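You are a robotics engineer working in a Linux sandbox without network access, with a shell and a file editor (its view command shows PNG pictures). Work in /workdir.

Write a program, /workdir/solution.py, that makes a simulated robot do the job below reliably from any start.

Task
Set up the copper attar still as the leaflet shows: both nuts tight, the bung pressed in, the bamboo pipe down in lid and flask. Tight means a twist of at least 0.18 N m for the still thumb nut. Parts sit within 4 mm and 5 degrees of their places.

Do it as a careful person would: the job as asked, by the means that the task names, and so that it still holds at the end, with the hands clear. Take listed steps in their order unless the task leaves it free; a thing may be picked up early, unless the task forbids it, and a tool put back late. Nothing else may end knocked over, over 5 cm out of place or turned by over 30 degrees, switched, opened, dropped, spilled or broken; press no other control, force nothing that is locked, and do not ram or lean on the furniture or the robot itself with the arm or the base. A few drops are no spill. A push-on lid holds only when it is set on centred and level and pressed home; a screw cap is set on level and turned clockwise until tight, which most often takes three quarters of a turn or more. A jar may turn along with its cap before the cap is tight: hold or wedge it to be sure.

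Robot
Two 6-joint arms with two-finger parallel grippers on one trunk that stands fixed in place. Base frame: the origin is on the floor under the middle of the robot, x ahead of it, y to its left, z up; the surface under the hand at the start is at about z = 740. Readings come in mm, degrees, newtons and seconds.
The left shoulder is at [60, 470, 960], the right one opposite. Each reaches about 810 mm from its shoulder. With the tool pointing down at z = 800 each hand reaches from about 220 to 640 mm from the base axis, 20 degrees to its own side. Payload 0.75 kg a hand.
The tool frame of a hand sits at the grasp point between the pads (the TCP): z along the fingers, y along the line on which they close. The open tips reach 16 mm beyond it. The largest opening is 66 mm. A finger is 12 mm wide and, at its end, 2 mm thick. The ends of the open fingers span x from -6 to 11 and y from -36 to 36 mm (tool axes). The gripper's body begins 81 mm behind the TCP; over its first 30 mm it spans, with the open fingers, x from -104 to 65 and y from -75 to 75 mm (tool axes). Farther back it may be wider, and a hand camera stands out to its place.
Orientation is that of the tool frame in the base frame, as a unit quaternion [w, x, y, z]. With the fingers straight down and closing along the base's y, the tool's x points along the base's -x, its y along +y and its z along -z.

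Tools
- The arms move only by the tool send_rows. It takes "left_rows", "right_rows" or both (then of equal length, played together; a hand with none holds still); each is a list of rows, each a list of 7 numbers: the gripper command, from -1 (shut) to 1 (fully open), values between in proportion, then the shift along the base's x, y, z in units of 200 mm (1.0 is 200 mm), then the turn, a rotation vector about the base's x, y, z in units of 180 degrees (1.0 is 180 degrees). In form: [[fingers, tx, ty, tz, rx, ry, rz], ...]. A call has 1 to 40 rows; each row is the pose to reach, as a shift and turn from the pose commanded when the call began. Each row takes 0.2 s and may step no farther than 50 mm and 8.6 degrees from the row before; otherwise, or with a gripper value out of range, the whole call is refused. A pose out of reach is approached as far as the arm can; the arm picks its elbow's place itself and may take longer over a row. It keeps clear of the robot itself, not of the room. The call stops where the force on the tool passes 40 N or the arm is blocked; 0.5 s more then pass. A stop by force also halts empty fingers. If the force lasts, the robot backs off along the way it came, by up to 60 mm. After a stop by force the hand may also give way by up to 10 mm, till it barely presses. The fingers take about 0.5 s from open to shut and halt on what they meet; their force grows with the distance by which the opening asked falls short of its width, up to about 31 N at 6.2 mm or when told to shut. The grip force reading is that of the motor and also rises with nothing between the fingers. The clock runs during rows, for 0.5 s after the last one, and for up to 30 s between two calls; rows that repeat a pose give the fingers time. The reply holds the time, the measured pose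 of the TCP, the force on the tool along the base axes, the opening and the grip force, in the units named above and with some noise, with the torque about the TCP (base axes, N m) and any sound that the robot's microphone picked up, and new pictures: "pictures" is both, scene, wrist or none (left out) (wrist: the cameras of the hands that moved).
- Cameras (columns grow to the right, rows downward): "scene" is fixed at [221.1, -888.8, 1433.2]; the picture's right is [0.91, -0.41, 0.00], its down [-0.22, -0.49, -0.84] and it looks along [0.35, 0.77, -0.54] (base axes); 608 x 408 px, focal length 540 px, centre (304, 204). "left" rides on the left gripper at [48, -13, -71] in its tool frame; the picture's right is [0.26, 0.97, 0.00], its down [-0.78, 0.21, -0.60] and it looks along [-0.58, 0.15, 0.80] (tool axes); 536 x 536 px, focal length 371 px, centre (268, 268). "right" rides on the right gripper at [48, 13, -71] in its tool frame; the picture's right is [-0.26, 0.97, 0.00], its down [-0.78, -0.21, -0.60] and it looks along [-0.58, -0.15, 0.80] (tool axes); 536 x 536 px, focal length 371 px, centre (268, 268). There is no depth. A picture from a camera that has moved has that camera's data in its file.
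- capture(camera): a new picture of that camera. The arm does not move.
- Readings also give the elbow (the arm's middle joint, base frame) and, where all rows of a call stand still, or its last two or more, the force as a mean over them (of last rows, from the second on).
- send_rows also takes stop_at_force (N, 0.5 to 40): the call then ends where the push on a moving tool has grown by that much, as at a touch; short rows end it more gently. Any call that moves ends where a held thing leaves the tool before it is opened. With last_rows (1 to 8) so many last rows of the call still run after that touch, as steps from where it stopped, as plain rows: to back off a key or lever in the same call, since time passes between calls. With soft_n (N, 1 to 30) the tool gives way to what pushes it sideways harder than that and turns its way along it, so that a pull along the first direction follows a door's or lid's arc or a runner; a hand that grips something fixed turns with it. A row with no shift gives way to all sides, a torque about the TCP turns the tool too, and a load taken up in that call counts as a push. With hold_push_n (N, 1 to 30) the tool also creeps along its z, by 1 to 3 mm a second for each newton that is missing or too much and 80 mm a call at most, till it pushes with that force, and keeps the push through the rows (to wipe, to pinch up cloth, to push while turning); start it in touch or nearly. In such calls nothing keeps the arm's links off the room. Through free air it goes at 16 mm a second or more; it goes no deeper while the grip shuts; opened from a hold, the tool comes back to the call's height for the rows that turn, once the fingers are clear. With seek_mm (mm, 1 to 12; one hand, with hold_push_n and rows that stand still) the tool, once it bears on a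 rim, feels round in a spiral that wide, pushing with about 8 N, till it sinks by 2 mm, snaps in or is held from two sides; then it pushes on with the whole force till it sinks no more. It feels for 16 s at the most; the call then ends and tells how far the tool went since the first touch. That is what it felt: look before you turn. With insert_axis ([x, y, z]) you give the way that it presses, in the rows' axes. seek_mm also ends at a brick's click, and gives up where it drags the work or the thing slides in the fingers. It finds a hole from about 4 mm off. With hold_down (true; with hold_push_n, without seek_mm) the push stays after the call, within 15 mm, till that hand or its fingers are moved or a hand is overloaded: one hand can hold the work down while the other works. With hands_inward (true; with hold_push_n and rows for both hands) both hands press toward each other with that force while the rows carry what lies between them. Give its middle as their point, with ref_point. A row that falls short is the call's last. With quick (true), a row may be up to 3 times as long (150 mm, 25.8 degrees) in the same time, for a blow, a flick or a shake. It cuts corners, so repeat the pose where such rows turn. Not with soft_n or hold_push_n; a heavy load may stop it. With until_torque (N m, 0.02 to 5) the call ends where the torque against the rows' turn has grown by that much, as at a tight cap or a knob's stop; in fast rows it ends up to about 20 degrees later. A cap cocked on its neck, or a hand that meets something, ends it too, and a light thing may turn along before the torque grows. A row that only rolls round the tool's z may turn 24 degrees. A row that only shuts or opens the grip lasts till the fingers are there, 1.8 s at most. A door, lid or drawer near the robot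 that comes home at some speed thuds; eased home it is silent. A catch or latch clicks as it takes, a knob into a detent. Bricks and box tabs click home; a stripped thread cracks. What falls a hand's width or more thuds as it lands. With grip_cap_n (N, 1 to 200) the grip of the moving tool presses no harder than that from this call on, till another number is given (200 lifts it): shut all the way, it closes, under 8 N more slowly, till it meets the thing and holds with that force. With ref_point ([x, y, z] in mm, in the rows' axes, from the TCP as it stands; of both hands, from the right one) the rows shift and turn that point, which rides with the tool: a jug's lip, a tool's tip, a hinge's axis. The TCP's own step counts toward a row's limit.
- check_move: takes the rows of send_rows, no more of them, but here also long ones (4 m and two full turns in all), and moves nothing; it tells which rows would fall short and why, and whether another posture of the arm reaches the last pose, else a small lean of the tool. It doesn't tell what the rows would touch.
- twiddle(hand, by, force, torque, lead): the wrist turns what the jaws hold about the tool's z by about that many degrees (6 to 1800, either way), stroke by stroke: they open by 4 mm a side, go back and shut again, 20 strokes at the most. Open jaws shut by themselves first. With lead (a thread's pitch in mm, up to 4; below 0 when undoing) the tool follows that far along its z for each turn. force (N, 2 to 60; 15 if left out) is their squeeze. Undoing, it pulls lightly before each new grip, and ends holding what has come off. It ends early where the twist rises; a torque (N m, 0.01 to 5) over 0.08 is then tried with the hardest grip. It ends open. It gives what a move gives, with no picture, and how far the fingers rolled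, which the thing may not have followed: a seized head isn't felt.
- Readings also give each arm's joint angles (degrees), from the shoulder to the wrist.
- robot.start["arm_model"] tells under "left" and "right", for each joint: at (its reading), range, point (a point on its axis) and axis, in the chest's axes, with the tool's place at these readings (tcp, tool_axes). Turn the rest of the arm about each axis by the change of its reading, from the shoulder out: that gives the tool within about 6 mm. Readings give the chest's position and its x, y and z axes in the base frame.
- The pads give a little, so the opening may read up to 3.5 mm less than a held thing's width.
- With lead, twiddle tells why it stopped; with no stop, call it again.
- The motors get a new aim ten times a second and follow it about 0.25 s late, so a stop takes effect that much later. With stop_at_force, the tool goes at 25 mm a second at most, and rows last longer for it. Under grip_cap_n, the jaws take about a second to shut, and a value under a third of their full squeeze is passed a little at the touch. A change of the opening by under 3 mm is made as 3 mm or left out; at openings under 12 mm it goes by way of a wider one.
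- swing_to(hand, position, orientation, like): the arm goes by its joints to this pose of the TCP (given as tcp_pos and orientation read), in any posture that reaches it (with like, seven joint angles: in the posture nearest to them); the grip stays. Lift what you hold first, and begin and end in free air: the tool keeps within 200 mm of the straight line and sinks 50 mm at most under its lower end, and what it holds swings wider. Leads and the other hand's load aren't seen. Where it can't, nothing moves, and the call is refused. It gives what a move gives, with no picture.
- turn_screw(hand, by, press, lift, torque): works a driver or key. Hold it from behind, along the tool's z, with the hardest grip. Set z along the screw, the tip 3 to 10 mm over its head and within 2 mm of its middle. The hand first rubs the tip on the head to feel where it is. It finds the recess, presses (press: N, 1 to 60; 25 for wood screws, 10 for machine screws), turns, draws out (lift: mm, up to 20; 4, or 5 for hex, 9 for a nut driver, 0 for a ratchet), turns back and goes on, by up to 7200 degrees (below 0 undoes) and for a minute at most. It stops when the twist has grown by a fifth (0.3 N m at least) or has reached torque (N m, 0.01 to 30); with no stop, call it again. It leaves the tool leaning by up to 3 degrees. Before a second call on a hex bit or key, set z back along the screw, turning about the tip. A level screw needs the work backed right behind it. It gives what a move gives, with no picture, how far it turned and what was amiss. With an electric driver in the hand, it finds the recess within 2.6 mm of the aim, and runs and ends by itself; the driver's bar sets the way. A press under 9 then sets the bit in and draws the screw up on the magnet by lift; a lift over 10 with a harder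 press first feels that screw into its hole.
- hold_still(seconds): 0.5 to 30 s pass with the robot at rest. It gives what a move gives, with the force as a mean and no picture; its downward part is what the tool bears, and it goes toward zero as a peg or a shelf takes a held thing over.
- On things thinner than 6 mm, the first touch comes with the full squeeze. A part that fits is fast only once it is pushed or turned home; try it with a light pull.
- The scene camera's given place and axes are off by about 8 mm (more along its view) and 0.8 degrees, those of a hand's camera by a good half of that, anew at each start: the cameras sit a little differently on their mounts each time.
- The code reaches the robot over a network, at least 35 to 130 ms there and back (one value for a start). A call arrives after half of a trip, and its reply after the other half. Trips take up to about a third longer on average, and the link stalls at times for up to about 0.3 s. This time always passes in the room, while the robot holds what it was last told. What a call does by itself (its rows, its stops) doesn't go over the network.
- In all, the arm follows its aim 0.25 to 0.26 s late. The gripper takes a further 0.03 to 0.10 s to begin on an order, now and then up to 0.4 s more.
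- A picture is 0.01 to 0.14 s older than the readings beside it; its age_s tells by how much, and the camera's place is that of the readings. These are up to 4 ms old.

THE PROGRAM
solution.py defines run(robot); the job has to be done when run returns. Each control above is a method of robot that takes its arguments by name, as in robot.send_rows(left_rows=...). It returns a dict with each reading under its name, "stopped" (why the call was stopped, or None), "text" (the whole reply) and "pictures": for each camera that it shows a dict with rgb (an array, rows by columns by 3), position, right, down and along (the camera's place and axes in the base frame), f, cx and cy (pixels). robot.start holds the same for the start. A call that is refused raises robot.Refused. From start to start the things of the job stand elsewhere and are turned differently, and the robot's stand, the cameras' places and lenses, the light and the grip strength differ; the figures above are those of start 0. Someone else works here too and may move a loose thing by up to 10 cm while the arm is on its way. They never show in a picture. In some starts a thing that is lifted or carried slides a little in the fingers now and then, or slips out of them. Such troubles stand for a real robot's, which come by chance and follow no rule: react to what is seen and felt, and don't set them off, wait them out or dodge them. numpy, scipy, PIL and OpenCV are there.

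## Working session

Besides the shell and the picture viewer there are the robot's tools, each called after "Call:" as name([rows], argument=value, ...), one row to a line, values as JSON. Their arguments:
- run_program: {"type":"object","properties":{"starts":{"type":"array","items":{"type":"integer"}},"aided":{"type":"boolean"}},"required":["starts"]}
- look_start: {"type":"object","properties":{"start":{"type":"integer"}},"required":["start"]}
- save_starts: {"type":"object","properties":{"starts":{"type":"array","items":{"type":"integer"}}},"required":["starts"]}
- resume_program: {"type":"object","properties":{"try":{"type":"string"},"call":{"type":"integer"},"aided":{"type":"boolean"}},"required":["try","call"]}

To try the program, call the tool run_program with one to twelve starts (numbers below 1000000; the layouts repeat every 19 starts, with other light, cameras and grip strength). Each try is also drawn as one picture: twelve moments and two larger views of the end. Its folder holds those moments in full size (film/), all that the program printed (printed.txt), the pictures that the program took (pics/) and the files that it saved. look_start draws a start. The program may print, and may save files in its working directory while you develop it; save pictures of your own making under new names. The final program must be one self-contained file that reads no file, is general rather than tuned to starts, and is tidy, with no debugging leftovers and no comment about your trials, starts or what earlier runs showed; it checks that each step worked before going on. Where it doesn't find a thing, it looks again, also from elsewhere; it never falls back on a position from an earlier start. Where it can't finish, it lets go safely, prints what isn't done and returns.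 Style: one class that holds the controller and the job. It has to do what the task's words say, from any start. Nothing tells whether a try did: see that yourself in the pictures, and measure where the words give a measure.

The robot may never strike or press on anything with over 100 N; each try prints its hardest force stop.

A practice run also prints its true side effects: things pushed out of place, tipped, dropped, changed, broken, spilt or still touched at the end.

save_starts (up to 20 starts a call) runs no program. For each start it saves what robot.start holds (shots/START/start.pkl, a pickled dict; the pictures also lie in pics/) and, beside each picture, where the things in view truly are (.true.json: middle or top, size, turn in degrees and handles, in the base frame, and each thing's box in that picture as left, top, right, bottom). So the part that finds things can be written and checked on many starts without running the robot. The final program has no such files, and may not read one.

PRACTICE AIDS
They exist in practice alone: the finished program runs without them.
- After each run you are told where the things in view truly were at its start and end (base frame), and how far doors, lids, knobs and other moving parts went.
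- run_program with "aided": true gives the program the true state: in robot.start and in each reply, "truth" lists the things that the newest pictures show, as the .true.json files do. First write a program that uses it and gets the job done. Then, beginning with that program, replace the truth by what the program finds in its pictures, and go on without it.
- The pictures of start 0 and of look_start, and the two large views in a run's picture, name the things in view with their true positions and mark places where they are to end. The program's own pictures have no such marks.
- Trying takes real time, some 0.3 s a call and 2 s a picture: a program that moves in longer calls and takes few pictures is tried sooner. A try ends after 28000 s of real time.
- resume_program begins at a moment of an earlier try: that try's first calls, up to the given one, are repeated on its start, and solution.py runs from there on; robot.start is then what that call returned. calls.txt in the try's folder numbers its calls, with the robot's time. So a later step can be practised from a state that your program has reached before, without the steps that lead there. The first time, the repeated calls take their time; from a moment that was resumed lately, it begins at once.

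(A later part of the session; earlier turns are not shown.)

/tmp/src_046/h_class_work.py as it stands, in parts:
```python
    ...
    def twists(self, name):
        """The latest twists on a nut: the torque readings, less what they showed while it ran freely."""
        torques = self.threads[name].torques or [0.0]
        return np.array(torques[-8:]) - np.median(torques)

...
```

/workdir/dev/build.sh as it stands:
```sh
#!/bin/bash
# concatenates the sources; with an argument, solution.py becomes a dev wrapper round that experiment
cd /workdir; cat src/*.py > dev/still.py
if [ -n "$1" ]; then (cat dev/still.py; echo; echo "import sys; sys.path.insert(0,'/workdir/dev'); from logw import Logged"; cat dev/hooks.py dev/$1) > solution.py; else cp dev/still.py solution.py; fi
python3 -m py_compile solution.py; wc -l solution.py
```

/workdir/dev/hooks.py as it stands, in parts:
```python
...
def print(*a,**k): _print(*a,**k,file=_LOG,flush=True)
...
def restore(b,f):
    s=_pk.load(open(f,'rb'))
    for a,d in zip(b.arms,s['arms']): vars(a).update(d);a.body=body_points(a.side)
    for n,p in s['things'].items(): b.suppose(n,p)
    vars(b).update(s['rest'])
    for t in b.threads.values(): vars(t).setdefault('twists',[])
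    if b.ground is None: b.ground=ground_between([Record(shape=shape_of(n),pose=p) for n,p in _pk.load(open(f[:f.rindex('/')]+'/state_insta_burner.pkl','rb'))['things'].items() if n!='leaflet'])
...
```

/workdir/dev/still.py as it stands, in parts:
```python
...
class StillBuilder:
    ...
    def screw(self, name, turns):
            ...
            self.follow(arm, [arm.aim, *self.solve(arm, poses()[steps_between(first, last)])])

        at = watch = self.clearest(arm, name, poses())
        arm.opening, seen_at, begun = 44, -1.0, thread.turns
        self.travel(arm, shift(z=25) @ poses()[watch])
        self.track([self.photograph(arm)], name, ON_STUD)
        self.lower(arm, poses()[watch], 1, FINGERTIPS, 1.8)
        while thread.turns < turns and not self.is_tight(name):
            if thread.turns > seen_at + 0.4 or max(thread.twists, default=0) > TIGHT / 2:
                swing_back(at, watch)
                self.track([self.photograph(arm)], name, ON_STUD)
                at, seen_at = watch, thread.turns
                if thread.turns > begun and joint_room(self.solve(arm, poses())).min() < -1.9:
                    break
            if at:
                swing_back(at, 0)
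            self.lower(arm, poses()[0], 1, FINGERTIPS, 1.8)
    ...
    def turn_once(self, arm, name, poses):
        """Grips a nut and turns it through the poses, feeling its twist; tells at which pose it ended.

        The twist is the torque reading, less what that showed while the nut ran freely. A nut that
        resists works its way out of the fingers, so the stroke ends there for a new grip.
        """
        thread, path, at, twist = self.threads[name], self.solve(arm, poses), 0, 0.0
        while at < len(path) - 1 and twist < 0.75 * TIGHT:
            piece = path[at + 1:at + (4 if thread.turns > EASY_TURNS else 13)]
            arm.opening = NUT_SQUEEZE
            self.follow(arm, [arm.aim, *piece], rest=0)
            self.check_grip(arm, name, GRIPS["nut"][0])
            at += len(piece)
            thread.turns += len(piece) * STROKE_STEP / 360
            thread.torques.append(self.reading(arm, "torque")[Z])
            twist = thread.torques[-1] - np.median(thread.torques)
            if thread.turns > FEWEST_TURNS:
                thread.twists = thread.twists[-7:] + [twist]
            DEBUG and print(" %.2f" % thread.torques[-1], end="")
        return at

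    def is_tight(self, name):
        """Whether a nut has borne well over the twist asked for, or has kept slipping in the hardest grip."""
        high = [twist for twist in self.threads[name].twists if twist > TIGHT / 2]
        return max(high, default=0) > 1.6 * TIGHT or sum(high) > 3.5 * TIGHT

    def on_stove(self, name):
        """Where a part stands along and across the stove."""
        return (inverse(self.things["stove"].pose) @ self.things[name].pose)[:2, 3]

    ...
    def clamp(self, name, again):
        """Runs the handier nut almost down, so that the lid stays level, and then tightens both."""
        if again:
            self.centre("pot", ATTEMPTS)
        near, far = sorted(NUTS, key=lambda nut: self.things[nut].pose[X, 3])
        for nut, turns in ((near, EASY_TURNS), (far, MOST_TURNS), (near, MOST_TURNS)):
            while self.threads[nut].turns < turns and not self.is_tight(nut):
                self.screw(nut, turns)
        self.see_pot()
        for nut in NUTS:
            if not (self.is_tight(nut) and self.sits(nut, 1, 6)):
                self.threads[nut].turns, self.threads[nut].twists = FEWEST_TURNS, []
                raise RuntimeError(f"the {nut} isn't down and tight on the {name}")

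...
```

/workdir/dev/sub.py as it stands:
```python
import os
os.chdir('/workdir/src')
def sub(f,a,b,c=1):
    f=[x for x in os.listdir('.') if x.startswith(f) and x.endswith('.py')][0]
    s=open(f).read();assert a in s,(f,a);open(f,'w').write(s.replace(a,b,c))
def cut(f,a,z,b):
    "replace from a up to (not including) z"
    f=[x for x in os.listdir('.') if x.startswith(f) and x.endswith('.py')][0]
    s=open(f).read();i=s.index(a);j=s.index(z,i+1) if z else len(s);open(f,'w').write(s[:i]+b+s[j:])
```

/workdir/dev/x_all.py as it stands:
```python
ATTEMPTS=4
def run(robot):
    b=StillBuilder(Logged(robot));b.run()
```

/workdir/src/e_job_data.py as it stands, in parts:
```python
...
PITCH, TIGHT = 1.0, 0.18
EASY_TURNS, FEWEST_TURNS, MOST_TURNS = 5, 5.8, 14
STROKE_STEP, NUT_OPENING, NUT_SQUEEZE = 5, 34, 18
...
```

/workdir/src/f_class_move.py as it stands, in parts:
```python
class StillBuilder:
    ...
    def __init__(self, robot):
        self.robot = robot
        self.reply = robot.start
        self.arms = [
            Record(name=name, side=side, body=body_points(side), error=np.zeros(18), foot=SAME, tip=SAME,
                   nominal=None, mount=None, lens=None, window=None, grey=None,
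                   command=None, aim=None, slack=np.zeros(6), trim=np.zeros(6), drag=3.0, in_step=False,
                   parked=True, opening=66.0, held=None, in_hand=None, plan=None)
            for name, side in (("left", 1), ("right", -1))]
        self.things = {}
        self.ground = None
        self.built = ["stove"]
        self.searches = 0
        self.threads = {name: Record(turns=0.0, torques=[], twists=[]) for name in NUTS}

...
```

Call:
resume_program(try="047_start15", call=644)

```text
start 15: the program ran to its end; ended at 2093 s after 384 calls; force stops 0; side effects: none; picture: runs/048_start15/film.png
truly, at the start (base frame, mm): clay stove middle [526.0, 7.0, 787.0], turned 95.0 degrees; spirit burner middle [457.0, 406.0, 757.0], turned -103.0 degrees; still pot middle [538.0, 269.0, 800.0], turned -91.0 degrees; steam sieve middle [649.0, 452.0, 785.0], turned -5.0 degrees; petal basket middle [472.0, 541.0, 770.0], turned 1.0 degrees; sealing ring middle [306.0, 81.0, 744.0], turned -96.0 degrees; still lid middle [300.0, 302.0, 766.0], turned -1.0 degrees; cooling tub middle [555.0, -292.0, 772.0], turned -93.0 degrees; receiver flask middle [490.0, -470.0, 802.0], turned 160.0 degrees; bamboo pipe middle [384.0, -332.0, 811.0], turned -95.0 degrees; still thumb nut middle [263.0, -131.0, 748.0], turned 170.0 degrees; still thumb nut middle [242.0, 107.0, 751.0], turned 105.0 degrees; cork bung middle [386.0, -124.0, 752.0], turned -108.0 degrees; nut holder middle [310.0, -65.0, 750.0], turned -90.0 degrees; pipe holder middle [384.0, -332.0, 782.0], turned -95.0 degrees
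truly, at the end (base frame, mm): clay stove middle [526.0, 7.0, 787.0], turned 95.0 degrees; still pot middle [534.0, -80.0, 855.0], turned 95.0 degrees; sealing ring middle [535.0, -79.0, 893.0], turned -156.0 degrees; still lid middle [535.0, -79.0, 923.0], turned 95.0 degrees; cooling tub middle [555.0, -292.0, 772.0], turned -93.0 degrees; receiver flask middle [490.0, -470.0, 802.0], turned 160.0 degrees; bamboo pipe middle [384.0, -332.0, 811.0], turned -95.0 degrees; still thumb nut middle [607.0, -74.0, 908.0], turned -21.0 degrees; still thumb nut middle [462.0, -87.0, 908.0], turned 24.0 degrees; cork bung middle [386.0, -124.0, 752.0], turned -108.0 degrees; nut holder middle [310.0, -65.0, 750.0], turned -90.0 degrees; leaflet middle [775.0, -51.0, 873.0], turned -88.0 degrees; pipe holder middle [384.0, -332.0, 782.0], turned -95.0 degrees
```

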